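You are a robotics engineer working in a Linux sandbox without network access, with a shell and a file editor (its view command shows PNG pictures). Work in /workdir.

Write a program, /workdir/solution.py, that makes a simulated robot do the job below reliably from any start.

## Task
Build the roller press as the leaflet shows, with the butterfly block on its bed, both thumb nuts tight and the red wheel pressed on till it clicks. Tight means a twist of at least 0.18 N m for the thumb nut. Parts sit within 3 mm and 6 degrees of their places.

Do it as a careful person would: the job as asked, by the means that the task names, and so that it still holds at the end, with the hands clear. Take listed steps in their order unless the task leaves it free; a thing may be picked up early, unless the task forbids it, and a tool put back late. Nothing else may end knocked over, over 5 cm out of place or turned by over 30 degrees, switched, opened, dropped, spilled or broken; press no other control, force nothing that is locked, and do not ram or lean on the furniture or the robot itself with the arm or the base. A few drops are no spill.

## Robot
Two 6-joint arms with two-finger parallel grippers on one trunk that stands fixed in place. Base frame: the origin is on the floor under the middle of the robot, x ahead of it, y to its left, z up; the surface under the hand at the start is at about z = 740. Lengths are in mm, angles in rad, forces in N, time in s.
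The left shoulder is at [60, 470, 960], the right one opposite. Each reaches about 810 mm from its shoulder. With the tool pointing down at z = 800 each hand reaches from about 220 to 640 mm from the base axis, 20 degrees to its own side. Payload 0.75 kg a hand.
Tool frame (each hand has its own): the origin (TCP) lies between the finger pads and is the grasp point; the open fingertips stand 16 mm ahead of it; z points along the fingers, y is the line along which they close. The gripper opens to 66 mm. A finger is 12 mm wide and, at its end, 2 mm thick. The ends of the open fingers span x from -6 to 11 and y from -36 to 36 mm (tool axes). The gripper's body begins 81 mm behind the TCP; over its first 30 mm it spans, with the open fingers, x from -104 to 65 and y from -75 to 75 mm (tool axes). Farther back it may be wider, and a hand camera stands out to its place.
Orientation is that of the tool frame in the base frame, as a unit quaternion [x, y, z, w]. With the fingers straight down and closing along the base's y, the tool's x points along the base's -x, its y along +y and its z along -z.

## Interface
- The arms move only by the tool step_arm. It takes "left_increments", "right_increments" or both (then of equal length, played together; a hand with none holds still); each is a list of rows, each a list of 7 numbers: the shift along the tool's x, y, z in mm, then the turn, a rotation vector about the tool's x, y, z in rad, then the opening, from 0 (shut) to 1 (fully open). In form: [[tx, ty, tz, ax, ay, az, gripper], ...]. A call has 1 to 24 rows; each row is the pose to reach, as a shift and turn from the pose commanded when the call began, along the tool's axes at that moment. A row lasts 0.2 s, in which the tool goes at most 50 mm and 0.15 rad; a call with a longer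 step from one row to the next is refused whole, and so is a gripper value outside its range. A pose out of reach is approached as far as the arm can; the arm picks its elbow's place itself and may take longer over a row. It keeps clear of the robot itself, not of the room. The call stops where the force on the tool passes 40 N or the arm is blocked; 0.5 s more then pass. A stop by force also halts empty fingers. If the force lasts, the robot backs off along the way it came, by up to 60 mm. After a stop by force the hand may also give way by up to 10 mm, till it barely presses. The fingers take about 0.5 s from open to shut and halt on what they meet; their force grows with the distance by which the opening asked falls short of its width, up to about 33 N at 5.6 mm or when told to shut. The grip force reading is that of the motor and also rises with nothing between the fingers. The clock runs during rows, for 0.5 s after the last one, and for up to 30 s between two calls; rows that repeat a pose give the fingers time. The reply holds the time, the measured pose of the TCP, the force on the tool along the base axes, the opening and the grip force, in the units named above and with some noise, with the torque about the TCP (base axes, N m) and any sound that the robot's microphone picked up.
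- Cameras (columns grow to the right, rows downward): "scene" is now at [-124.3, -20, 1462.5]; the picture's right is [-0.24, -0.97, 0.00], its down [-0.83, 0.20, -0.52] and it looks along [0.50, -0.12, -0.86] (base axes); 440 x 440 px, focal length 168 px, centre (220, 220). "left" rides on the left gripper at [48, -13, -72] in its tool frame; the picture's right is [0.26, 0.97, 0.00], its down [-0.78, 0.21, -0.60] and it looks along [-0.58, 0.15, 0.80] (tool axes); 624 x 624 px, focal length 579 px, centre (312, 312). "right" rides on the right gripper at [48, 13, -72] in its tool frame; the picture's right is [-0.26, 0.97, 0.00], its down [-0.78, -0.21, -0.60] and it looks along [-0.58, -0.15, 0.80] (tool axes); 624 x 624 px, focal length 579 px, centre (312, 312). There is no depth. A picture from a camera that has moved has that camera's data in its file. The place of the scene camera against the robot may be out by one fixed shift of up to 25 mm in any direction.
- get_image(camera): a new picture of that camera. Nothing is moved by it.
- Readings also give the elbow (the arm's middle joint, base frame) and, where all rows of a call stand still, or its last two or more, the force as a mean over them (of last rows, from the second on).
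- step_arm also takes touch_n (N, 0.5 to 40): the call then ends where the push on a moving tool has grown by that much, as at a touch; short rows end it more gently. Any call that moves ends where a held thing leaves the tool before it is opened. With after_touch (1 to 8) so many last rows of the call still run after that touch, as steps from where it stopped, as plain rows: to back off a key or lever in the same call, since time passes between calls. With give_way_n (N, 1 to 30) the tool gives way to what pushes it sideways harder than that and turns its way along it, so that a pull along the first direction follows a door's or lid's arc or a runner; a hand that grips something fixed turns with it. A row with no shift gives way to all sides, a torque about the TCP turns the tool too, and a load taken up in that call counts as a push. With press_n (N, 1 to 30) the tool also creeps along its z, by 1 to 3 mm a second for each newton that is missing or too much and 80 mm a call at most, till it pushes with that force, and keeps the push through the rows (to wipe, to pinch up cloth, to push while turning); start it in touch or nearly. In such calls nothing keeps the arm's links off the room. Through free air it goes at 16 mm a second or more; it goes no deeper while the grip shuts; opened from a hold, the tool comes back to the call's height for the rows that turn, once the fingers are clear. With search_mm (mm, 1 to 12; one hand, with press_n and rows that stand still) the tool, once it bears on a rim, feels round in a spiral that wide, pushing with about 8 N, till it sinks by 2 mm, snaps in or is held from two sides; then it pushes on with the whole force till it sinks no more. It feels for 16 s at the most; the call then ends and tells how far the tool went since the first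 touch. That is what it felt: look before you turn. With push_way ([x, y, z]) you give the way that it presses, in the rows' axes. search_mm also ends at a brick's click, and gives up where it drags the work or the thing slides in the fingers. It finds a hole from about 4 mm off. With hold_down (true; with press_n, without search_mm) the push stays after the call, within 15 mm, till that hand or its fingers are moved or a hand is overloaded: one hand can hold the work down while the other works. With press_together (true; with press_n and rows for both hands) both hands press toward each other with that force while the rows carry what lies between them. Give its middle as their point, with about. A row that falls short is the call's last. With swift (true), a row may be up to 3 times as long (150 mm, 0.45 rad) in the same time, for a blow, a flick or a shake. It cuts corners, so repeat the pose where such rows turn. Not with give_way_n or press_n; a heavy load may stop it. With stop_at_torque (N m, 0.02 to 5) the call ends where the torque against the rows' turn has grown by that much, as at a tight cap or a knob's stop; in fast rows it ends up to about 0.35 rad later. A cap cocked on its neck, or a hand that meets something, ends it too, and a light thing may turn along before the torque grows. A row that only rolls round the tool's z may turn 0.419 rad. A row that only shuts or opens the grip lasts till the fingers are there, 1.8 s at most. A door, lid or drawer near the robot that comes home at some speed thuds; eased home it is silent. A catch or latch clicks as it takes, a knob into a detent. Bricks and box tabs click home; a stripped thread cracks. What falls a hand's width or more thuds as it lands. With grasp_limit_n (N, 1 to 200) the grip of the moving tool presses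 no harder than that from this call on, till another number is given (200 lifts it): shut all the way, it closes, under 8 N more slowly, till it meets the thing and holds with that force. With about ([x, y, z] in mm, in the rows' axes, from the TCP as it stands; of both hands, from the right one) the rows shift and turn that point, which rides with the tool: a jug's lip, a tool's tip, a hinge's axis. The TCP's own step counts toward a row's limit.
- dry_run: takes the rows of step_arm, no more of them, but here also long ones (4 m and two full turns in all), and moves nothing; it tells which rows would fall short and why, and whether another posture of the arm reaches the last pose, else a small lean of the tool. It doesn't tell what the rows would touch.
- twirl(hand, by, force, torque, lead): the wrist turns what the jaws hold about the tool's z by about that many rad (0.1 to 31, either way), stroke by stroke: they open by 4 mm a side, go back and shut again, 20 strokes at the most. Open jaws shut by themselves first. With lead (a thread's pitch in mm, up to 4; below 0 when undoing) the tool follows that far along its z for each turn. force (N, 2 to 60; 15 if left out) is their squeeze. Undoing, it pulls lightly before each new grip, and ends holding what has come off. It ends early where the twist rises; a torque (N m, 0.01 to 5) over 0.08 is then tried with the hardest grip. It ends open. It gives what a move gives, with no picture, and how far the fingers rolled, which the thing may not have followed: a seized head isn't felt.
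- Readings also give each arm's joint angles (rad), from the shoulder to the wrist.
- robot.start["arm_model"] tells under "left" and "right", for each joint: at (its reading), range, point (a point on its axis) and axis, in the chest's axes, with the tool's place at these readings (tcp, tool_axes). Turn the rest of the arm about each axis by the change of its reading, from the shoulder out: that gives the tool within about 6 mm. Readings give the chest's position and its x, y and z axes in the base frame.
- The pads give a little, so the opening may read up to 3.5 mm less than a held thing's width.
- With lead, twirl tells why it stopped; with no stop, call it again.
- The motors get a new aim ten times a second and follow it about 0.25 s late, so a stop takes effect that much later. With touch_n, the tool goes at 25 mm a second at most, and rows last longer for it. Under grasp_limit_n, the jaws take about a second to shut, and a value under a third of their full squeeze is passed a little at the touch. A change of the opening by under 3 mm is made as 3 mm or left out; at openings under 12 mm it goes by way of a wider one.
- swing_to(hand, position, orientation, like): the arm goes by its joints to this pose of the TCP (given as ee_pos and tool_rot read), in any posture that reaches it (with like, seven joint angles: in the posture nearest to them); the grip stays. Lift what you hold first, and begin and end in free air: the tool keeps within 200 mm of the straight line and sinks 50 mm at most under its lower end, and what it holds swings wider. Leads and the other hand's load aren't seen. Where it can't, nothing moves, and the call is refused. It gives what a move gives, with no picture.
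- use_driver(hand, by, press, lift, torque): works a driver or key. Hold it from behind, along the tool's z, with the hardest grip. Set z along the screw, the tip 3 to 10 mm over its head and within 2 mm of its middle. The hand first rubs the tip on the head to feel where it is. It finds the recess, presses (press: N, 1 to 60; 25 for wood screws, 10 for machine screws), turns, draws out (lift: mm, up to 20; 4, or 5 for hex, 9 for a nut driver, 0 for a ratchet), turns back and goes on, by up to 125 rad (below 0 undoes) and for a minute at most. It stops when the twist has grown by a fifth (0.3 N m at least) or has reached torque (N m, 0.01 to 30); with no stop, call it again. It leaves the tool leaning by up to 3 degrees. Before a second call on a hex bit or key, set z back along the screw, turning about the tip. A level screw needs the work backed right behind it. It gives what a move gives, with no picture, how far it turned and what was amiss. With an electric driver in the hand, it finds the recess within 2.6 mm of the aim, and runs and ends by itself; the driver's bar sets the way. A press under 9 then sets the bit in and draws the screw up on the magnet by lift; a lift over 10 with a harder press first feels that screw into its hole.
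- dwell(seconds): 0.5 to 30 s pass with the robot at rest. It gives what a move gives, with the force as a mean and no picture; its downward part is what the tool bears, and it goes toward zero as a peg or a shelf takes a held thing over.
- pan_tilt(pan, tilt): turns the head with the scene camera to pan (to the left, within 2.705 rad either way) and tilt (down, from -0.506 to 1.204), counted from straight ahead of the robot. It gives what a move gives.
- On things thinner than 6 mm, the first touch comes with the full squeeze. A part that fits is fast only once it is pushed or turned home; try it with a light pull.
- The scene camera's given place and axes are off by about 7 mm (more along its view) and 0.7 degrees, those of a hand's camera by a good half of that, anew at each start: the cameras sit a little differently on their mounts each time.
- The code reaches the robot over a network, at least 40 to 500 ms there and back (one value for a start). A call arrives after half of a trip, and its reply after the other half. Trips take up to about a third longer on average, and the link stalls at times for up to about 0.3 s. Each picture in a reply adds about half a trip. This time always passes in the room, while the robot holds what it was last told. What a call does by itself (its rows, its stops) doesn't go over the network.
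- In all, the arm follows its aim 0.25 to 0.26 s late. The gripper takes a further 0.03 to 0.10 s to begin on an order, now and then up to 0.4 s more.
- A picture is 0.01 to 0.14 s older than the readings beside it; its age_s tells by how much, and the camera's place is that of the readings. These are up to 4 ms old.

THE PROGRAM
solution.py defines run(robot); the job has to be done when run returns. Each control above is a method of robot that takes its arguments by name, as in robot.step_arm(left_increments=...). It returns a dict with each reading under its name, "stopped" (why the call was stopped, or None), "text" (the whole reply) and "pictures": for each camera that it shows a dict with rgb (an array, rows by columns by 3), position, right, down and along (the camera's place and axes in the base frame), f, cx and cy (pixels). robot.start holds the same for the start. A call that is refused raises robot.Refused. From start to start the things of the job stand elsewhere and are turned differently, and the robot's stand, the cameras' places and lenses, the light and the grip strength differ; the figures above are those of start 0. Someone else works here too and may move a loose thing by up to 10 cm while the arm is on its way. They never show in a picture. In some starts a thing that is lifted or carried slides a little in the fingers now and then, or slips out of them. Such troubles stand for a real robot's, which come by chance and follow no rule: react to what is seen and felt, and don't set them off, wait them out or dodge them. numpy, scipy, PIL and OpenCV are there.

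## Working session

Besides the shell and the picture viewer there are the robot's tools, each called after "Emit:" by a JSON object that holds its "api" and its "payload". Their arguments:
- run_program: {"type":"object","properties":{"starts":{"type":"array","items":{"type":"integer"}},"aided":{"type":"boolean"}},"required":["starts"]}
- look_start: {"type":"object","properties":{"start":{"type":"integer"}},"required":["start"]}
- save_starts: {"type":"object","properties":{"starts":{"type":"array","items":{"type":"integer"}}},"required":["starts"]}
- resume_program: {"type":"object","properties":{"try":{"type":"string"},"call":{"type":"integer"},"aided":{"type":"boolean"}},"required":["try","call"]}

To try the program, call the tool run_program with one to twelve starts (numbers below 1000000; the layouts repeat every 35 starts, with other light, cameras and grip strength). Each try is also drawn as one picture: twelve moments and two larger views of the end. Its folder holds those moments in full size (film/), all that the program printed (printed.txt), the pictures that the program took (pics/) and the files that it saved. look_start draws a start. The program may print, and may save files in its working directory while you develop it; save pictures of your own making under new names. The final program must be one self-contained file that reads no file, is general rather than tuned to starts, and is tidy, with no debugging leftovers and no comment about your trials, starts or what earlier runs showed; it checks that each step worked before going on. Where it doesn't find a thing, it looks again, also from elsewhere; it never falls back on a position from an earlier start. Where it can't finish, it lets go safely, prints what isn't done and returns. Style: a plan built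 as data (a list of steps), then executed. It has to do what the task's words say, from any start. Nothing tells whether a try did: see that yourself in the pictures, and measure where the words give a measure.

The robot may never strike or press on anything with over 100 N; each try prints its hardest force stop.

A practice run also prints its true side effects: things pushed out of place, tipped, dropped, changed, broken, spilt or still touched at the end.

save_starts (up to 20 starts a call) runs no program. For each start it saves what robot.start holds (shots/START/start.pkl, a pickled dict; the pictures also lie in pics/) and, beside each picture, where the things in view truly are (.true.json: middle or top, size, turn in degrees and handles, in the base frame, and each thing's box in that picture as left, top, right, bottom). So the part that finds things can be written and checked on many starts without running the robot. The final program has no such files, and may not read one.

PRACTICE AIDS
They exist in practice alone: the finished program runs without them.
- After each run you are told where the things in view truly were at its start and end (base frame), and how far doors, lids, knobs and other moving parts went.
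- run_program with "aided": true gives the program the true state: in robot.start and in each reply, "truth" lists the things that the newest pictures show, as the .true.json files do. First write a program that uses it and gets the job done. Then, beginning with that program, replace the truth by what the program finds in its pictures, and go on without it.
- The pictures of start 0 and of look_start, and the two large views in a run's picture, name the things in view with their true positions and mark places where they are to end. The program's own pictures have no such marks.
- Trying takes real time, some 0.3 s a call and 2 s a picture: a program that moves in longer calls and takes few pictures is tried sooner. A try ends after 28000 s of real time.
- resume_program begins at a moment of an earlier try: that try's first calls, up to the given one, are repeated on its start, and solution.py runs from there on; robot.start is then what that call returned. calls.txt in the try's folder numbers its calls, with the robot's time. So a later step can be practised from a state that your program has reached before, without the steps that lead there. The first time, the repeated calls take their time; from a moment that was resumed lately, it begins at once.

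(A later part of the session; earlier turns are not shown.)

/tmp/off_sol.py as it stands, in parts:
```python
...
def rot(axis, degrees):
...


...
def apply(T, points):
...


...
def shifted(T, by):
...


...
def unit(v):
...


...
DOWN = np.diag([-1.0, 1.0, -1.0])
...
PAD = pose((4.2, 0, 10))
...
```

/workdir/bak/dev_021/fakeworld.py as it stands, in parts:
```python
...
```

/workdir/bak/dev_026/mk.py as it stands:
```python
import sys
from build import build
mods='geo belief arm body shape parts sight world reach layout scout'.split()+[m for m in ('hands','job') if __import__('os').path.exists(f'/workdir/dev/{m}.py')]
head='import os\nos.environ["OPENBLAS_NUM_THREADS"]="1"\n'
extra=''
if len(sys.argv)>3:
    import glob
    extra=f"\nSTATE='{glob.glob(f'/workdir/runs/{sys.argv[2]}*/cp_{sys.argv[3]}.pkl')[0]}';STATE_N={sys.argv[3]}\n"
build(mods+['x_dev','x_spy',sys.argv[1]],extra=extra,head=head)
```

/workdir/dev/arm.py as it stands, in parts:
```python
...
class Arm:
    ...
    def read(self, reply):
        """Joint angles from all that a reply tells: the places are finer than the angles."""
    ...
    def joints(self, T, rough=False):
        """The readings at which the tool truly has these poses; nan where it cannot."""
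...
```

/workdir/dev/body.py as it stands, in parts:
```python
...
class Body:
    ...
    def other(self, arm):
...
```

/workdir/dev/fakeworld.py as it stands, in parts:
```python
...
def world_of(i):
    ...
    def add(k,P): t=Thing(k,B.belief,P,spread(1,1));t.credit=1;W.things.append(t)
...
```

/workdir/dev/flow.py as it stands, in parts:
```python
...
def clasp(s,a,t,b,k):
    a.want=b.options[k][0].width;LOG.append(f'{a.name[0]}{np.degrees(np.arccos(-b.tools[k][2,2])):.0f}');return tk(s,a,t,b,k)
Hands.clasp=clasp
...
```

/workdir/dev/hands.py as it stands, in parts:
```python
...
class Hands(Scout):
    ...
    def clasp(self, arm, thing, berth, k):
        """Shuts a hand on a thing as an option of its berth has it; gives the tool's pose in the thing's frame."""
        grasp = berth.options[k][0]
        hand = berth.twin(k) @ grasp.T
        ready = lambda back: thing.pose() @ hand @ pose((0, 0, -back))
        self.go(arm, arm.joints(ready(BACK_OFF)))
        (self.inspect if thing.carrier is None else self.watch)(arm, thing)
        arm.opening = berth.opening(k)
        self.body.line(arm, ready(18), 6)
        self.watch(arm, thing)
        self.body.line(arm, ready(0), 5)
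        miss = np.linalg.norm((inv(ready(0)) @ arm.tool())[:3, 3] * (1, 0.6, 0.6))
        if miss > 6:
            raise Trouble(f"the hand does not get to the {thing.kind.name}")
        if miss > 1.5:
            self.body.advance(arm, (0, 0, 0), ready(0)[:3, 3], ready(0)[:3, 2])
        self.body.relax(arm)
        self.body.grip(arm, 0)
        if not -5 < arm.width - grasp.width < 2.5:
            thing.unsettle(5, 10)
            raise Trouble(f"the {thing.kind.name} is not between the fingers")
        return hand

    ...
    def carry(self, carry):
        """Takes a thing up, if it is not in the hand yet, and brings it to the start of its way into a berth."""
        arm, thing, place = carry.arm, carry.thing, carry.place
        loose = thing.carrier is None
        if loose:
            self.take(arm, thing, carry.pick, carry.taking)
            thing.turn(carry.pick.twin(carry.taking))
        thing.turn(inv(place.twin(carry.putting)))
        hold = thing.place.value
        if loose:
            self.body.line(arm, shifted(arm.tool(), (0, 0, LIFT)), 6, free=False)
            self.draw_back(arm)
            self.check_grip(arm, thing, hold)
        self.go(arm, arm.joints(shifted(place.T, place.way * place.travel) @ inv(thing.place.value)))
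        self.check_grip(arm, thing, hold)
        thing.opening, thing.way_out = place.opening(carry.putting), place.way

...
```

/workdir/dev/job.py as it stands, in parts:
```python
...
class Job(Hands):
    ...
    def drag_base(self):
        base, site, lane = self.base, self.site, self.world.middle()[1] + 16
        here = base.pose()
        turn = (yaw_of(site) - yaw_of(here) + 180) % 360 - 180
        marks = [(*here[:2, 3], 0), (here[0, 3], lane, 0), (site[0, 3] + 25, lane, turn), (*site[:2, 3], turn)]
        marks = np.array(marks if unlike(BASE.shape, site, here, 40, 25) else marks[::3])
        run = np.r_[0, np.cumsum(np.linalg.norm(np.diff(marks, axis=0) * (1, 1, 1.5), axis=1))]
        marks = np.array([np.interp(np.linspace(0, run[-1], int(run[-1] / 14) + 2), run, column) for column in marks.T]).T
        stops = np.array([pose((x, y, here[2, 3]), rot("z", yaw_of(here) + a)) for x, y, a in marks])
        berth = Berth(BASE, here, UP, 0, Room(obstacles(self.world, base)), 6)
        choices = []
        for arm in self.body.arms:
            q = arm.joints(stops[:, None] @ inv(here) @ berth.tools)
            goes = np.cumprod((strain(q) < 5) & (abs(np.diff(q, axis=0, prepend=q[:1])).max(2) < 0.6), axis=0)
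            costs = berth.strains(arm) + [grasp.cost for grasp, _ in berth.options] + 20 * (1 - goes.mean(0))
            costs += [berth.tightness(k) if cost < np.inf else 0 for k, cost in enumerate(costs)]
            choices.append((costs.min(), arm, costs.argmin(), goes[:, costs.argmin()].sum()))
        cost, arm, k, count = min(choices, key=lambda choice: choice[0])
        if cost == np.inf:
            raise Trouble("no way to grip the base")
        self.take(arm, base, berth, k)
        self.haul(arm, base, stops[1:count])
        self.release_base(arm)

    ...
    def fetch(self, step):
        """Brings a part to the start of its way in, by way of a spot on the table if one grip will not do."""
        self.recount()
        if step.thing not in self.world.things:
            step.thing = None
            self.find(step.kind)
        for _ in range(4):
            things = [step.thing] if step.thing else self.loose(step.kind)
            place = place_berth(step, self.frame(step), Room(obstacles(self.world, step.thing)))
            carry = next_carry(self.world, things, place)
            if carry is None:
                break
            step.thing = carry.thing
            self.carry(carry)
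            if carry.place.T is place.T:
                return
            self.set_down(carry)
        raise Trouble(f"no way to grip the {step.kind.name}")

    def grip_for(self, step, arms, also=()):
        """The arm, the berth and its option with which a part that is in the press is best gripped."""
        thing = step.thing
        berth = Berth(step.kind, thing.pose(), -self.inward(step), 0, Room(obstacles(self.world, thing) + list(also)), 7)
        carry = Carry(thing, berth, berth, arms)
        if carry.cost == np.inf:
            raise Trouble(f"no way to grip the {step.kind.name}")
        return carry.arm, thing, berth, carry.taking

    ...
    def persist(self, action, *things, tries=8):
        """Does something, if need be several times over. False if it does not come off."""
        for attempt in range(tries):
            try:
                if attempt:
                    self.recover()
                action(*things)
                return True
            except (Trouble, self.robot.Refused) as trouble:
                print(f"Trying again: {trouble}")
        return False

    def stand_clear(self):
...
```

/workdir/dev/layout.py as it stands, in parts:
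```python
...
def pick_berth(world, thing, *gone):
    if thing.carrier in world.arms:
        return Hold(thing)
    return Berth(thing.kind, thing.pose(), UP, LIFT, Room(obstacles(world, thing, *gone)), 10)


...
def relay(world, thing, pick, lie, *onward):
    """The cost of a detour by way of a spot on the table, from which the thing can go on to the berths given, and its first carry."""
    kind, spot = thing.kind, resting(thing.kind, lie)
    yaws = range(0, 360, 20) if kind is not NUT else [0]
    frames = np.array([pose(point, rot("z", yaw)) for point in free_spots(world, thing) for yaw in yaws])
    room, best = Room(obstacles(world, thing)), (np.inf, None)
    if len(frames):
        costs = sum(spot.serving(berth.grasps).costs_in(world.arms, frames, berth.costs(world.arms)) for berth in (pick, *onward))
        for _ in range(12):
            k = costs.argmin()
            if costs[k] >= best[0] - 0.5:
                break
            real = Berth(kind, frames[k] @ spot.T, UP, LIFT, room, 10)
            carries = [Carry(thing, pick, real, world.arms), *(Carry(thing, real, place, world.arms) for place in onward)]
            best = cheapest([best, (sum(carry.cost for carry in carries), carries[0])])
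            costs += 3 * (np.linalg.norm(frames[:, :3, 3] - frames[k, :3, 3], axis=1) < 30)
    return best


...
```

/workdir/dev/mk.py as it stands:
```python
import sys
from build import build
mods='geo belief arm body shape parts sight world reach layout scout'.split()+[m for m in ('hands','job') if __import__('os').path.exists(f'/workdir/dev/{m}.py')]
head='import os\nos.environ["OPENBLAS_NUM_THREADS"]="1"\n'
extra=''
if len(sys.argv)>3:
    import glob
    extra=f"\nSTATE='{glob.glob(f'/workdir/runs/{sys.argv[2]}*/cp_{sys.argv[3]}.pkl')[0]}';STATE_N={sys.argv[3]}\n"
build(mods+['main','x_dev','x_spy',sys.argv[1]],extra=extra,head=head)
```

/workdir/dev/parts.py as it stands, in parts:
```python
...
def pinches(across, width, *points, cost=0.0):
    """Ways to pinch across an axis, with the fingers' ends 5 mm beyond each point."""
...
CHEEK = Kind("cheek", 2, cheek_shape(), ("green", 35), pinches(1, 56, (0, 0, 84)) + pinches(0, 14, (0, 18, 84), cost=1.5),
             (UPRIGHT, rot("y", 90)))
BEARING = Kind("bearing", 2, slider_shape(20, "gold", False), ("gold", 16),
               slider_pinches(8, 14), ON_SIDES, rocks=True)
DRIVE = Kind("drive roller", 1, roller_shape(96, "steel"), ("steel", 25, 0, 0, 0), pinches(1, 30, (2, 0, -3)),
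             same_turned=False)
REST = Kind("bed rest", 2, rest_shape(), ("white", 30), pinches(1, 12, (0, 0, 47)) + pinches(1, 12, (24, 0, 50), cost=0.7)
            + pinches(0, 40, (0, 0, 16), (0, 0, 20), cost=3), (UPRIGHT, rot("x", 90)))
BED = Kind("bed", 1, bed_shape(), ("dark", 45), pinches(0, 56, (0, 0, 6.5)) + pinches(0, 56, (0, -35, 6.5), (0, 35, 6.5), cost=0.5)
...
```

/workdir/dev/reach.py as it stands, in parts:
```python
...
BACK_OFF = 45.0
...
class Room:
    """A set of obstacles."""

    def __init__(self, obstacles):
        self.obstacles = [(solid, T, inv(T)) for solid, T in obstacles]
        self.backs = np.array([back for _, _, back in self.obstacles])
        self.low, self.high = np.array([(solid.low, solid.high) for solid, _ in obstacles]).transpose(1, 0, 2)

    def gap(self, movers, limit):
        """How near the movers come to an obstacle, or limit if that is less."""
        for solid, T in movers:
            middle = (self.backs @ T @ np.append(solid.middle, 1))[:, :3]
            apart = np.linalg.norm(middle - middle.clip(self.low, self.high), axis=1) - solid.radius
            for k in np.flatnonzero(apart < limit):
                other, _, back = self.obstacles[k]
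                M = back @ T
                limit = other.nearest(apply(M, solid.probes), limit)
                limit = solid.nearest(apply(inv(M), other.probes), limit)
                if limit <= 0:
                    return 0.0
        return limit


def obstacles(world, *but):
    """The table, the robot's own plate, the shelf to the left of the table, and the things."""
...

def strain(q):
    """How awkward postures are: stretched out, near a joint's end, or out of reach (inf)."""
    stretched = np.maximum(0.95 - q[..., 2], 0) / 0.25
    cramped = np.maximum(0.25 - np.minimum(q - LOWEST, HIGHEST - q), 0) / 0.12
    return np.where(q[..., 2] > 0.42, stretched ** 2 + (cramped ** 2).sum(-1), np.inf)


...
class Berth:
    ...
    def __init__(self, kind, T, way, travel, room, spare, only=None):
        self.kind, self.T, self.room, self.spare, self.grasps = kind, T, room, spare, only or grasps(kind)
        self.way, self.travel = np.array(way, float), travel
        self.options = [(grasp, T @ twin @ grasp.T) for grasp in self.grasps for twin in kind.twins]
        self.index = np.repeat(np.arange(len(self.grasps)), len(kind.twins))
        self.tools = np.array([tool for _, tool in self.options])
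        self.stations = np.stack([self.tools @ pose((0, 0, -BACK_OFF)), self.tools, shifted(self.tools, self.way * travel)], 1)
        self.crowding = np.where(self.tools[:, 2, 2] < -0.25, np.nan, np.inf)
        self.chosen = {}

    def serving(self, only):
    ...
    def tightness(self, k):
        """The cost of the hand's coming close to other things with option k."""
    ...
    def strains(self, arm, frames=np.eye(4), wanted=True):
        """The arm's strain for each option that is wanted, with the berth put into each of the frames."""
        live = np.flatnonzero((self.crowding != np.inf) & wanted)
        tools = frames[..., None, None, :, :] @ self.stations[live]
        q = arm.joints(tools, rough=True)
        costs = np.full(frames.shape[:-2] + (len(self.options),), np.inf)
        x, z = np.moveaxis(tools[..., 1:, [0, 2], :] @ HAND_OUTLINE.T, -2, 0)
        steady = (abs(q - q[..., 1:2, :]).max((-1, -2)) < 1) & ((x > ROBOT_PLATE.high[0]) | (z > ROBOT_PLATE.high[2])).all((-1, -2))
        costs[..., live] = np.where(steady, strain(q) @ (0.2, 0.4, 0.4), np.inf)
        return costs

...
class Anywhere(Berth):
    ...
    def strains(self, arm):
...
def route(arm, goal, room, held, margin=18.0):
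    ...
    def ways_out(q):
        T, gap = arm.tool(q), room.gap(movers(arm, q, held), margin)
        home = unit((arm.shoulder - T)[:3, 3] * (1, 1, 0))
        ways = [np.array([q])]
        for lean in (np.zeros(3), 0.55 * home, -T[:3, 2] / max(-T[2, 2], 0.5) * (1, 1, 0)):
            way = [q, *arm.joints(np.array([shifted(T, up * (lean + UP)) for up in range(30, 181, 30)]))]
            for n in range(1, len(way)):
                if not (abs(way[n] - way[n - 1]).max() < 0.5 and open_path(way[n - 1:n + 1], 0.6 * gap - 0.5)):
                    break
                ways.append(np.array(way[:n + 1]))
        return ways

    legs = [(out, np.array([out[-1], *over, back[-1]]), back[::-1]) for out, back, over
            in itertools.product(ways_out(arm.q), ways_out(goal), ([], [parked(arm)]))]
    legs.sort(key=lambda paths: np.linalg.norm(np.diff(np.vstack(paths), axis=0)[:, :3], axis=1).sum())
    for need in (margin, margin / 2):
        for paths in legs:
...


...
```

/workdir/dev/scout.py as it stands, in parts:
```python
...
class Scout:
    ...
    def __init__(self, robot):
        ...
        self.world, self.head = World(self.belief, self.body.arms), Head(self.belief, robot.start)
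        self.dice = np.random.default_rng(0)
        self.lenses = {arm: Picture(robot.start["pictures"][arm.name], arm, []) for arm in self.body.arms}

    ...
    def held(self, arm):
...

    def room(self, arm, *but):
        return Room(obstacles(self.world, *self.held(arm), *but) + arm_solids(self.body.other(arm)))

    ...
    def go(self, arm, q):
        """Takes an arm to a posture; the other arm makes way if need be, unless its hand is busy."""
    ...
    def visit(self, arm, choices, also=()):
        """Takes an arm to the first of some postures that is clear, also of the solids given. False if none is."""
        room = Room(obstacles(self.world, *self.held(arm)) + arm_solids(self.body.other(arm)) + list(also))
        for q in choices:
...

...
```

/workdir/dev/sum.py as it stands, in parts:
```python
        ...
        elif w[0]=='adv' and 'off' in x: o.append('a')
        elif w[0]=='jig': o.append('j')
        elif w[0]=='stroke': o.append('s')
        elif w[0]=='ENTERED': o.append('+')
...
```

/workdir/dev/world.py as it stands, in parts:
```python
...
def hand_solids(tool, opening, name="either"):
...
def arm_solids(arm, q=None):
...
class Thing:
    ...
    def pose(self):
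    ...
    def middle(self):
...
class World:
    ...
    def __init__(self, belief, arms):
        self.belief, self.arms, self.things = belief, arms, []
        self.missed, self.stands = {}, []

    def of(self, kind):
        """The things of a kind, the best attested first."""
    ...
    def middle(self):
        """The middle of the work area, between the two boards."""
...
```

View /tmp/a.png

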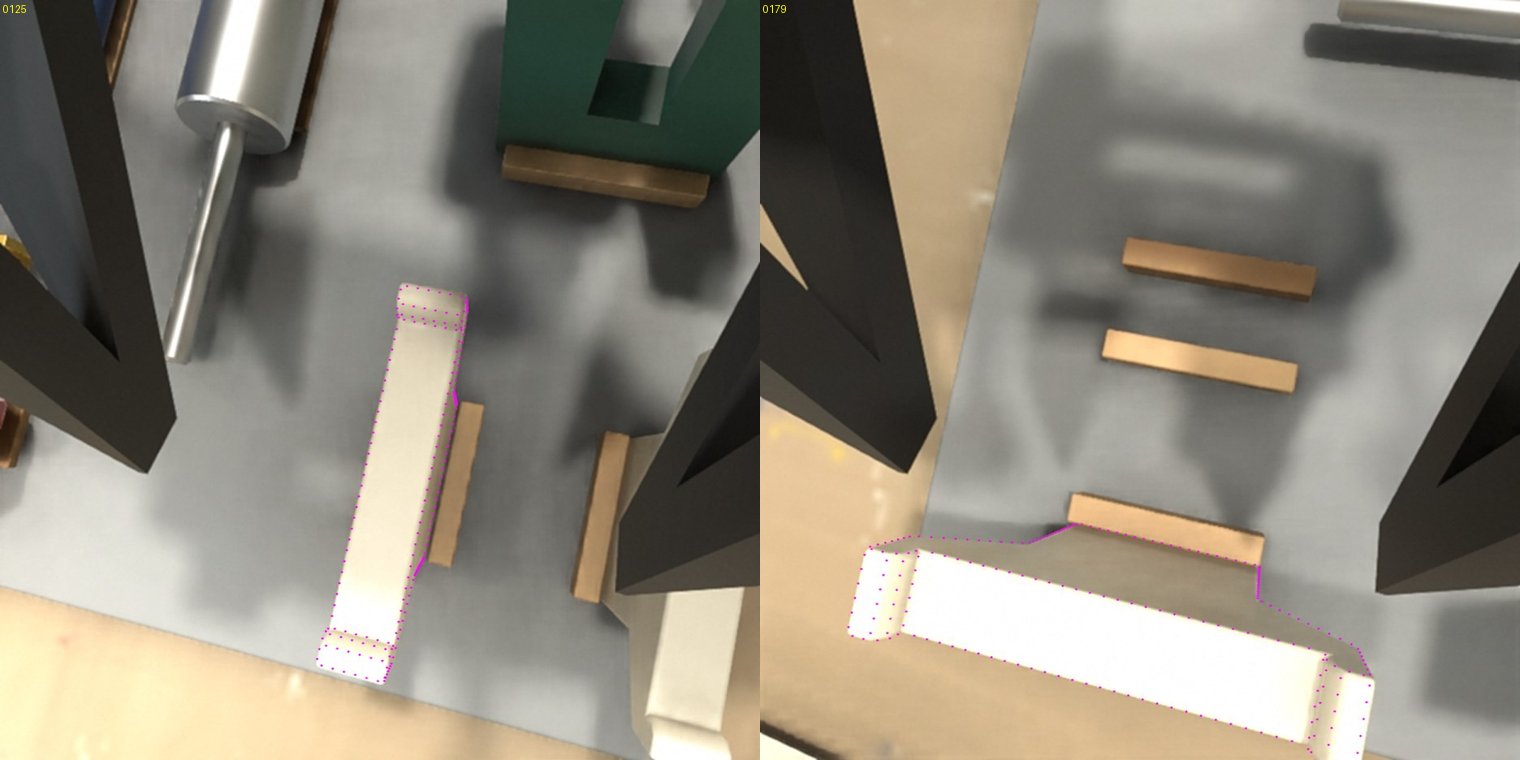

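```bash
cd /workdir/dev
python3 - <<'E'
def sub(f,*pairs):
    s=open(f).read()
    for a,b in zip(pairs[::2],pairs[1::2]):
        assert s.count(a)==1,(f,a,s.count(a))
        s=s.replace(a,b)
    open(f,'w').write(s)
open('ed.py','w').write('''def sub(f,*pairs):
    s=open(f).read()
    for a,b in zip(pairs[::2],pairs[1::2]):
        assert s.count(a)==1,(f,a,s.count(a))
        s=s.replace(a,b)
    open(f,'w').write(s)
''')
sub('parts.py',"pinches(0, 40, (0, 0, 16), (0, 0, 20), cost=3)","pinches(0, 40, (0, 0, 16), (0, 3, 13), cost=3)")
sub('reach.py','''    """A set of obstacles."""

    def __init__(self, obstacles):
''','''    """A set of obstacles, and the tool poses among them that have led to trouble."""

    def __init__(self, obstacles, snags=()):
        self.snags = snags
''','''def strain(q):''','''def room_in(world, *but, also=()):
    return Room(obstacles(world, *but) + list(also), world.snags)


def strain(q):''','''        self.chosen = {}
''','''        self.chosen, self.shunned = {}, np.zeros(len(self.options))
        for snag in room.snags:
            self.shunned += 3 * (np.linalg.norm((self.tools - snag)[:, :3] / (0.6, 0.6, 0.6, 40), axis=(1, 2)) < 1)
''','''strain(q) @ (0.2, 0.4, 0.4), np.inf)''','''strain(q) @ (0.2, 0.4, 0.4) + self.shunned[live], np.inf)''',
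'''        for lean in (np.zeros(3), 0.55 * home, -T''','''        for lean in (np.zeros(3), 0.55 * home, 0.7 * unit(T[:3, 3] * (-1, -1, 0)), -T''',
"for need in (margin, margin / 2):","for need in (margin, margin / 2, margin / 4):")
sub('world.py',"self.missed, self.stands = {}, []","self.missed, self.stands, self.snags = {}, [], []")
sub('layout.py',"Room(obstacles(world, thing, *gone))","room_in(world, thing, *gone)","Room(obstacles(world, thing)), (np.inf","room_in(world, thing), (np.inf")
sub('scout.py','''    def room(self, arm, *but):
        return Room(obstacles(self.world, *self.held(arm), *but) + arm_solids(self.body.other(arm)))''','''    def room(self, arm, also=()):
        return room_in(self.world, *self.held(arm), also=arm_solids(self.body.other(arm)) + list(also))''',
"room = Room(obstacles(self.world, *self.held(arm)) + arm_solids(self.body.other(arm)) + list(also))","room = self.room(arm, also)",
"        self.dice = np.random.default_rng(0)\n","        self.dice, self.intent = np.random.default_rng(0), []\n")
sub('hands.py','''        self.go(arm, arm.joints(ready(BACK_OFF)))
''','''        self.intent = [berth.tools[k]]
        self.go(arm, arm.joints(ready(BACK_OFF)))
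''','''        self.go(arm, arm.joints(shifted(place.T''','''        self.intent = [place.tools[carry.putting]]
        self.go(arm, arm.joints(shifted(place.T''')
sub('job.py',"Room(obstacles(self.world, base)), 6)","room_in(self.world, base), 6)","Room(obstacles(self.world, step.thing)))","room_in(self.world, step.thing))",
"Room(obstacles(self.world, thing) + list(also))","room_in(self.world, thing, also=also)",
'''        for attempt in range(tries):
            try:
''','''        for attempt in range(tries):
            self.intent = []
            try:
''','''                print(f"Trying again: {trouble}")
''','''                print(f"Trying again: {trouble}")
                self.world.snags += self.intent
''')
sub('flow.py',"np.arccos(-b.tools[k][2,2])","np.arccos(-b.tools[k][2,2]*.999999)")
E
(timeout 500 python3 flow.py 0 2 3 5 6 9 10 11 12 > /tmp/f1.txt 2>&1 &  timeout 500 python3 flow.py 8 13 14 15 16 17 18 19 20 > /tmp/f2.txt 2>&1; wait); cat /tmp/f1.txt /tmp/f2.txt
```

```text
Trying again: no way to grip the bed rest
Trying again: no way to grip the bed rest
0 False r10 |ch l30 q0.72 |ch l10 q0.85 |be l40 q0.90 |be l0 r20 q0.68 |dr l0 q1.08 |be l40 r20 q1.50 |be 432s cpu20
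2 True r0 |ch l0 q1.26 |ch l10 q0.88 |be l20 q0.92 |be l30 q0.88 |dr l0 q0.96 |be l0 q1.17 |be l20 q1.14 |be r20 q1.55 |bu r40 r0 q1.04 |to l0 q0.95 |pr r0 q0.88 |pr r10 q1.57 |br r0 q1.18 |th r0 q0.75 |th r0 q1.49 |wh l20 q1.91 r10 q1.82 1183s cpu29
3 True r0 |ch l0 q1.27 |ch l10 q0.89 |be l30 q0.81 |be l0 l20 q0.77 |dr l0 q0.98 |be l0 q1.17 |be l10 q1.02 |be r20 q1.57 |bu r0 q1.09 |to l0 q0.96 |pr r0 q0.93 |pr r10 q1.59 |br r0 q1.21 |th r0 q0.80 |th r0 q1.51 |wh l20 q1.92 r10 q1.83 1183s cpu30
5 True r0 |ch l20 q0.93 |ch l0 q1.06 |be l30 q0.85 |be l20 q0.63 |dr l0 q1.04 |be l20 q0.91 |be l30 r0 q1.47 |be r20 q1.56 |bu r30 q1.59 |to l10 q0.99 |pr r10 q1.64 |pr r10 q0.90 |br r0 q1.29 |th r0 q1.61 |th r0 q0.88 |wh l10 r33 q2.06 l10 q1.99 1219s cpu33
6 True r10 |ch l0 q1.20 |ch l20 q1.01 |be l20 q0.83 |be l10 r20 q1.71 |dr l0 q0.87 |be l0 q1.09 |be l20 q1.07 |be r20 q0.90 |bu r10 q0.94 |to l10 q1.07 |pr r10 q0.81 |pr r10 q1.62 |br r0 q1.25 |th r0 q0.86 |th r0 q1.53 |wh l20 q1.87 r10 q1.78 1202s cpu33
9 True r0 |ch l0 q1.26 |ch l10 q0.88 |be l20 q0.92 |be l20 q0.77 |dr l0 q0.96 |be l0 q1.17 |be l20 q1.14 |be r20 q0.80 |bu r0 q1.04 |to l0 q0.95 |pr r0 q0.88 |pr r10 q1.57 |br r0 q1.18 |th r0 q0.75 |th r0 q1.49 |wh l20 q1.91 r10 q1.82 1128s cpu29
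10 True l0 |ch l10 q1.05 |ch l0 q1.33 |be l20 q0.97 |be l20 q1.06 |dr l0 q0.80 |be l0 q0.89 |be l20 q1.56 |be r0 q1.35 |bu r20 q1.12 |to l0 q1.05 |pr r10 q1.46 |pr r10 q0.81 |br r0 q1.09 |th r0 q1.38 |th ? |wh l20 r18 q1.88 l20 q1.79 1007s cpu30
11 True r0 |ch l0 q1.24 |ch l10 q0.84 |be l20 q0.89 |be l20 q0.72 |dr l0 q0.94 |be l0 q1.14 |be l20 q1.11 |be r20 q0.84 |bu r0 q1.07 |to l0 q0.92 |pr r0 q0.92 |pr r10 q1.58 |br r0 q1.20 |th r0 q0.79 |th r0 q1.50 |wh l20 q1.90 r10 q1.81 1115s cpu29
12 True r10 |ch l0 q1.19 |ch l10 q0.82 |be l20 q0.71 |be l20 q0.84 |dr l0 q1.15 |be l0 q1.17 |be l20 q1.01 |be r20 q0.99 |bu r20 q1.35 |to l0 q0.89 |pr r10 q0.80 |pr r10 q1.58 |br r0 q1.22 |th r0 q0.76 |th ? |wh l20 q1.79 r10 q1.71 984s cpu29
Trying again: no way to grip the bed rest
Trying again: no way to grip the bed rest
8 False r10 |ch l20 q0.89 |ch l20 r20 q1.21 |be l20 q0.77 |be l0 r30 q1.62 |dr l0 q0.64 |be l30 r20 q1.40 |be 494s cpu21
13 True r20 |ch l0 q1.29 |ch l10 q0.96 |be l20 q0.86 |be l30 q1.11 |dr l0 q1.26 |be l0 q1.27 |be l20 q1.11 |be r20 q0.87 |bu r0 q1.03 |to l0 q1.02 |pr r0 q0.77 |pr r10 q1.50 |br r0 q1.12 |th ? |th ? |wh l20 q1.85 r10 q1.77 799s cpu26
14 True r0 |ch l0 q1.02 |ch l20 q0.79 |be l20 q0.60 |be l20 r30 q1.87 |dr l0 q0.86 |be l20 q1.24 |be l30 r0 q1.34 |be r20 q1.06 |bu r0 q1.29 |to l10 q0.94 |pr r10 q1.01 |pr r10 q1.72 |br r0 q1.37 |th ? |th ? |wh l20 q1.77 r10 q1.67 868s cpu30
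15 True r0 |ch l20 q0.93 |ch l0 q1.06 |be l30 q0.85 |be ? |dr l0 q1.04 |be l20 q0.91 |be l30 r0 q1.47 |be r20 q1.56 |bu r30 r0 q1.46 |to l10 q0.99 |pr r10 q1.64 |pr r10 q0.90 |br r0 q1.29 |th r0 q1.61 |th ? |wh l10 r33 q2.06 l10 q1.99 991s cpu33
16 True r0 |ch l0 q1.05 |ch l20 q0.85 |be r20 q0.88 |be l30 q0.74 |dr l0 q0.99 |be l0 q1.01 |be l20 q0.83 |be r20 q1.12 |bu r0 q1.29 |to l10 q0.97 |pr r10 q0.97 |pr r10 q1.68 |br r0 q1.34 |th r0 q0.95 |th r0 q1.64 |wh l25 q1.71 r10 q1.62 1161s cpu30
17 True r20 |ch l0 q1.17 |ch l20 q1.01 |be l20 q0.75 |be l30 q0.94 |dr l0 q1.13 |be l0 q1.15 |be l20 q0.98 |be r20 q1.01 |bu r30 q1.70 |to l10 q1.06 |pr r10 q0.82 |pr r10 q1.60 |br r0 q1.23 |th r0 q0.78 |th r0 q1.57 |wh l20 q1.78 r10 q1.70 1118s cpu29
18 True r10 |ch l10 q0.88 |ch l0 q1.21 |be l30 q0.88 |be l20 q0.92 |dr l0 q1.06 |be l10 q1.00 |be l20 q1.45 |be r20 q1.55 |bu r20 q1.78 |to l0 q0.95 |pr r10 q1.57 |pr r0 q0.88 |br r0 q1.23 |th r0 q1.49 |th r0 q0.75 |wh l20 r18 q1.96 l20 q1.87 1146s cpu32
19 True r20 |ch l0 q1.14 |ch l20 q0.99 |be l20 q0.56 |be l20 q0.95 |dr l0 q1.18 |be l0 q1.20 |be l20 q0.88 |be r20 q1.11 |bu r30 q0.94 |to l10 q1.04 |pr r10 q0.84 |pr r10 q1.56 |br r0 q1.22 |th r0 q0.71 |th r0 q1.59 |wh l20 q1.66 r10 q1.60 1105s cpu29
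20 True r0 |ch l30 q0.72 |ch l10 q0.88 |be l0 r20 q1.93 |be l20 q1.04 |dr l0 q1.05 |be l10 q0.86 |be l30 r0 q1.91 |be r10 q2.10 |bu r0 q1.92 |to l20 q0.80 |pr r20 q1.89 |pr r10 q1.43 |br r0 q1.60 |th r0 q1.46 |th r0 q1.69 |wh r20 q1.40 l30 q1.47 1225s cpu37
```

```bash
cd /workdir/dev
cat > /tmp/t.py <<'E'
from fakeworld import *
for i in (0,8):
    B,W=world_of(i)
    for t in W.of(CHEEK)+W.of(DRIVE)+W.of(BEARING): W.things.remove(t)
    rs=sorted(W.of(REST),key=lambda t:t.middle()[0]);W.things.remove(rs[0]);t=rs[1]
    b=pick_berth(W,t);a=B.left
    for k,(g,T) in enumerate(b.options):
        if g.width==40 and T[0,2]>0:
            q=a.joints(b.stations[k],rough=True)
            print(i,k,round(np.degrees(np.arccos(-T[2,2]))),'xup' if T[2,0]>0 else 'xdown',apply(g.T,PAD[:3,3]),b.tightness(k),strain(q),q[1],b.strains(a)[k])
E
python3 - < /tmp/t.py
```

```text
0 120 70 xdown [ 0.    0.   17.41] inf [0.11 1.7  0.7 ] [-0.77  1.11  1.2   1.87  0.75 -2.29] inf
0 123 60 xup [ 0.    0.   17.83] inf [0.   0.94 0.28] [-0.75  1.07  1.18  1.58  0.63  1.12] inf
0 125 70 xup [ 0.    0.   17.41] inf [0.22 2.04 0.91] [-0.77  1.12  1.2   1.88  0.76  0.83] inf
0 127 70 xdown [ 0.    0.   17.41] inf [0.11 1.7  0.7 ] [-0.77  1.11  1.2   1.87  0.75 -2.29] inf
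0 128 60 xup [ 0.    0.   17.83] inf [0.   0.94 0.28] [-0.75  1.07  1.18  1.58  0.63  1.12] inf
0 130 70 xup [ 0.    0.   17.41] inf [0.22 2.04 0.91] [-0.77  1.12  1.2   1.88  0.76  0.83] inf
0 132 70 xdown [ 0.    3.   14.41] inf [0.19 2.02 0.91] [-0.77  1.12  1.18  1.87  0.75 -2.28] inf
0 135 50 xup [ 0.    3.   15.04] inf [0.   0.59 0.13] [-0.73  1.04  1.12  1.17  0.59  1.52] inf
0 137 60 xup [ 0.    3.   14.83] inf [0.   0.95 0.29] [-0.76  1.07  1.19  1.59  0.64  1.1 ] inf
0 139 70 xup [ 0.    3.   14.41] inf [0.24 2.09 0.94] [-0.78  1.12  1.21  1.89  0.77  0.82] inf
0 141 70 xdown [ 0.    3.   14.41] inf [0.13 1.74 0.72] [-0.77  1.11  1.21  1.87  0.76 -2.3 ] inf
0 143 60 xdown [ 0.    3.   14.83] inf [0.   0.82 0.22] [-0.75  1.06  1.18  1.57  0.63 -2.  ] inf
0 144 60 xup [ 0.    3.   14.83] inf [0.   1.18 0.42] [-0.75  1.08  1.16  1.57  0.63  1.13] inf
0 146 70 xup [ 0.    3.   14.41] inf [0.33 2.39 1.14] [-0.77  1.14  1.18  1.88  0.76  0.84] inf
8 120 70 xdown [ 0.    0.   17.41] inf [0.04 1.41 0.52] [-0.61  1.09  1.23  1.97  0.7  -2.35] inf
8 123 60 xup [ 0.    0.   17.83] inf [0.   0.75 0.18] [-0.6   1.05  1.21  1.66  0.57  1.09] inf
8 125 70 xup [ 0.    0.   17.41] inf [0.1  1.72 0.7 ] [-0.61  1.11  1.23  1.99  0.71  0.77] inf
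8 127 70 xdown [ 0.    0.   17.41] inf [0.04 1.41 0.52] [-0.61  1.09  1.23  1.97  0.7  -2.35] inf
8 128 60 xup [ 0.    0.   17.83] inf [0.   0.75 0.18] [-0.6   1.05  1.21  1.66  0.57  1.09] inf
8 130 70 xup [ 0.    0.   17.41] inf [0.1  1.72 0.7 ] [-0.61  1.11  1.23  1.99  0.71  0.77] inf
8 132 70 xdown [ 0.    3.   14.41] inf [0.09 1.71 0.71] [-0.61  1.11  1.21  1.97  0.69 -2.34] inf
8 135 50 xup [ 0.    3.   15.04] inf [0.   0.46 0.08] [-0.58  1.03  1.14  1.19  0.52  1.55] inf
8 137 60 xup [ 0.    3.   14.83] inf [0.   0.75 0.18] [-0.6   1.05  1.22  1.68  0.57  1.07] inf
8 139 70 xup [ 0.    3.   14.41] inf [0.12 1.76 0.72] [-0.62  1.11  1.24  2.    0.71  0.76] inf
8 141 70 xdown [ 0.    3.   14.41] inf [0.04 1.44 0.54] [-0.61  1.09  1.24  1.98  0.7  -2.36] inf
8 143 60 xdown [ 0.    3.   14.83] inf [0.   0.64 0.13] [-0.59  1.05  1.21  1.65  0.57 -2.03] inf
8 144 60 xup [ 0.    3.   14.83] inf [0.   0.97 0.3 ] [-0.59  1.07  1.19  1.65  0.56  1.1 ] inf
8 146 70 xup [ 0.    3.   14.41] inf [0.18 2.05 0.91] [-0.61  1.12  1.21  1.98  0.7   0.78] inf
```

```bash
cd /workdir/dev
cat > /tmp/t.py <<'E'
from fakeworld import *
itself=Room([(REST.shape,np.eye(4))])
for point in ((0,3,13),(0,4,11),(0,5,10),(0,3,9)):
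  for flip in (0,180):
    for lean in (-50,-40,-30,30,40,50):
        dip = 5 * (abs(np.sin(np.radians(lean))) + np.cos(np.radians(lean)) - 1)
        R = rot("z", 90 + flip) @ DOWN @ rot("y", lean)
        T = pose(np.add(point, (0, 0, dip)), R) @ pose(-PAD[:3, 3])
        if T[1,2]<0: print(point,lean,'xup' if T[2,0]>0 else 'xdown',[round(itself.gap(hand_solids(T @ pose((0, 0, -back)), 46), 5),1) for back in (0,15,30,45)])
E
python3 - < /tmp/t.py
```

```text
(0, 3, 13) 30 xup [0.0, np.float64(1.2), np.float64(4.4), 5]
(0, 3, 13) 40 xup [np.float64(1.9), np.float64(3.0), 5, 5]
(0, 3, 13) 50 xup [np.float64(3.0), np.float64(2.8), 5, 5]
(0, 3, 13) -50 xdown [np.float64(1.8), np.float64(3.0), 5, 5]
(0, 3, 13) -40 xdown [0.0, np.float64(2.5), 5, 5]
(0, 3, 13) -30 xdown [0.0, 0.0, np.float64(4.8), 5]
(0, 4, 11) 30 xup [np.float64(0.8), np.float64(2.2), 5, 5]
(0, 4, 11) 40 xup [np.float64(3.0), np.float64(3.0), 5, 5]
(0, 4, 11) 50 xup [np.float64(3.0), np.float64(2.7), 5, 5]
(0, 4, 11) -50 xdown [np.float64(3.0), np.float64(3.0), 5, 5]
(0, 4, 11) -40 xdown [np.float64(0.6), np.float64(3.0), 5, 5]
(0, 4, 11) -30 xdown [0.0, np.float64(0.9), 5, 5]
(0, 5, 10) 30 xup [np.float64(1.4), np.float64(3.0), 5, 5]
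(0, 5, 10) 40 xup [np.float64(3.0), np.float64(2.8), 5, 5]
(0, 5, 10) 50 xup [np.float64(3.0), np.float64(2.7), 5, 5]
(0, 5, 10) -50 xdown [np.float64(3.0), np.float64(3.1), 5, 5]
(0, 5, 10) -40 xdown [np.float64(1.5), np.float64(3.0), 5, 5]
(0, 5, 10) -30 xdown [0.0, np.float64(2.0), 5, 5]
(0, 3, 9) 30 xup [np.float64(0.5), np.float64(2.0), np.float64(4.2), 5]
(0, 3, 9) 40 xup [np.float64(3.0), np.float64(3.0), 5, 5]
(0, 3, 9) 50 xup [np.float64(3.0), np.float64(2.8), 5, 5]
(0, 3, 9) -50 xdown [np.float64(3.0), np.float64(3.0), 5, 5]
(0, 3, 9) -40 xdown [np.float64(0.4), np.float64(3.0), 5, 5]
(0, 3, 9) -30 xdown [0.0, np.float64(0.4), np.float64(4.8), 5]
```

```bash
cd /workdir/dev
sed -i 's/pinches(0, 40, (0, 0, 16), (0, 3, 13), cost=3)/pinches(0, 40, (0, 4, 11), cost=3)/' parts.py
(timeout 500 python3 flow.py 0 21 22 23 24 25 26 27 > /tmp/f1.txt 2>&1 &  timeout 500 python3 flow.py 8 28 29 31 32 33 34 > /tmp/f2.txt 2>&1; wait); cat /tmp/f1.txt /tmp/f2.txt | cut -c1-330
```

```text
0 True r10 |ch l30 q0.72 |ch l10 q0.85 |be l40 q0.90 |be l0 r20 q0.68 |dr l0 q1.08 |be l40 r20 q1.50 |be l50 r20 r0 q1.39 |be r20 q1.02 |bu r0 q1.38 |to l20 q0.84 |pr r10 q1.58 |pr r10 q0.80 |br r0 q1.22 |th r0 q1.56 |th r0 q0.74 |wh l10 r42 q2.06 l20 q1.99 1302s cpu38
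21 True r0 |ch l10 q1.03 |ch l0 q1.39 |be l20 q0.91 |be l20 q1.21 |dr l0 q0.93 |be l0 q1.01 |be l20 q0.90 |be r20 q1.49 |bu r0 q1.31 |to l0 q1.09 |pr r10 q1.44 |pr r10 q0.83 |br r0 q1.05 |th ? |th ? |wh l25 r25 q1.88 l10 q1.81 839s cpu29
22 True r20 |ch l10 q0.88 |ch l0 q1.21 |be l20 q0.77 |be l20 q0.92 |dr l0 q1.06 |be l10 q1.00 |be l20 q1.45 |be r20 q1.55 |bu r0 q1.42 |to l0 q0.95 |pr r10 q1.57 |pr r0 q0.88 |br r0 q1.23 |th r0 q1.49 |th r0 q0.75 |wh l20 r25 q1.60 l0 q1.53 1181s cpu30
23 True r0 |ch l10 q0.97 |ch l0 q1.32 |be l20 q0.95 |be l20 q1.05 |dr l0 q0.78 |be l0 q0.88 |be l20 q1.54 |be r10 q1.28 |bu r0 q1.33 |to l0 q1.03 |pr r10 q1.47 |pr r10 q0.84 |br r0 q1.11 |th r0 q1.40 |th ? |wh l10 r25 q1.54 l0 q1.46 1007s cpu29
24 True r20 |ch l0 q1.26 |ch l10 q0.88 |be l20 q0.92 |be l20 q0.77 |dr l0 q0.96 |be l0 q1.17 |be l20 q1.14 |be r20 q1.55 |bu r0 q1.04 |to l0 q0.95 |pr r0 q0.88 |pr r10 q1.57 |br r0 q1.18 |th r0 q0.75 |th r0 q1.49 |wh l20 q1.91 r10 q1.82 1106s cpu28
25 True r10 |ch l0 q1.20 |ch l10 q0.84 |be l20 q0.74 |be l20 q0.86 |dr l0 q1.16 |be l0 q1.18 |be l10 q0.89 |be r20 q1.00 |bu r0 q1.16 |to l0 q0.91 |pr r10 q0.81 |pr r10 q1.59 |br r0 q1.23 |th r0 q0.77 |th r0 q1.56 |wh l20 q1.80 r10 q1.72 1174s cpu29
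26 True r0 |ch l0 q1.17 |ch l20 q0.97 |be l20 q0.79 |be l30 q0.66 |dr l0 q0.82 |be l0 q1.05 |be l10 q0.89 |be r20 q0.99 |bu r0 q1.19 |to l10 q1.04 |pr r10 q0.92 |pr r10 q1.67 |br r0 q1.31 |th ? |th ? |wh l15 q1.57 r30 q1.45 824s cpu27
27 True r0 |ch l0 q1.26 |ch l10 q0.88 |be l20 q0.92 |be l20 q0.77 |dr l0 q0.96 |be l0 q1.17 |be l20 q1.14 |be r20 q0.80 |bu r0 q1.08 |to l0 q0.95 |pr r0 q0.88 |pr r10 q1.57 |br r0 q1.18 |th r0 q0.75 |th r0 q1.49 |wh l20 q1.91 r10 q1.82 1132s cpu28
8 True r10 |ch l20 q0.89 |ch l20 r20 q1.21 |be l20 q0.77 |be l0 r30 q1.62 |dr l0 q0.64 |be l30 r20 q1.40 |be l50 l20 q0.78 |be r10 q0.92 |bu r20 q0.82 |to l30 q0.90 |pr r10 q0.86 |pr r20 q1.43 |br r0 q1.10 |th r0 q1.28 |th ? |wh l25 q1.44 r10 q1.32 1131s cpu33
28 True r0 |ch l10 q1.05 |ch l0 q1.34 |be l20 q0.97 |be l20 q1.07 |dr l0 q0.81 |be l0 q0.90 |be l20 q1.55 |be r20 q1.45 |bu r10 q1.08 |to l0 q1.05 |pr r10 q1.48 |pr r0 q0.70 |br r0 q1.12 |th r0 q1.41 |th ? |wh l10 r25 q2.01 l10 q1.93 978s cpu29
29 True r0 |ch l0 q1.20 |ch l20 q1.02 |be l20 q0.84 |be ? |dr l0 q0.88 |be l0 q1.10 |be l20 q1.07 |be r20 q0.88 |bu r0 q1.11 |to l0 q0.87 |pr r10 q0.80 |pr r10 q1.61 |br r0 q1.24 |th r0 q0.85 |th r0 q1.53 |wh l20 q1.88 r10 q1.78 1052s cpu26
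31 True r0 |ch l0 q1.28 |ch l10 q0.90 |be l20 q0.95 |be l20 q0.79 |dr l0 q0.99 |be l0 q1.19 |be l10 q1.03 |be r20 q1.56 |bu r10 q0.87 |to l0 q0.98 |pr r0 q0.91 |pr r10 q1.58 |br r0 q1.20 |th r0 q0.79 |th ? |wh l10 q1.80 r20 q1.70 991s cpu28
32 True r10 |ch l10 q0.85 |ch l0 q1.19 |be l30 q0.86 |be l20 q0.88 |dr l0 q1.05 |be l10 q0.97 |be l20 q1.43 |be r10 q1.37 |bu r0 q1.39 |to l0 q0.92 |pr r10 q1.55 |pr r0 q0.85 |br r0 q1.21 |th r0 q1.46 |th r0 q0.72 |wh l20 r25 q2.05 l10 q1.97 1171s cpu31
33 True r10 |ch l20 q1.00 |ch l0 q1.06 |be l20 q0.89 |be r20 q0.91 |dr l0 q1.11 |be l20 q0.84 |be l20 q1.39 |be r20 q1.47 |bu r20 q0.94 |to l10 q0.99 |pr r10 q1.62 |pr r10 q0.95 |br r0 q1.30 |th r0 q1.64 |th r0 q0.84 |wh l10 r18 q2.13 l20 q2.02 1163s cpu31
34 True r0 |ch l0 q1.11 |ch l20 q0.93 |be l20 q0.65 |be l30 q0.85 |dr l0 q1.06 |be l0 q1.08 |be l20 q0.91 |be r20 q1.07 |bu r0 q1.25 |to l10 q0.99 |pr r10 q0.90 |pr r10 q1.64 |br r0 q1.29 |th r0 q0.88 |th r0 q1.61 |wh l20 q1.75 r10 q1.66 1128s cpu29
```

```bash
cd /workdir/dev
python3 - <<'E'
from ed import sub
sub('sum.py',"""        elif w[0]=='jig': o.append('j')
""","""        elif w[0]=='TIGHT': o.append('T')
        elif w[0]=='RETRIEVE': o.append('R')
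        elif w[0]=='CONFIRM': o.append(' ?')
        elif 'click' in x: o.append('K')
""")
E
python3 mk.py x_try; cp -r ../dev ../bak/dev_027
```

```text
(no output)
```

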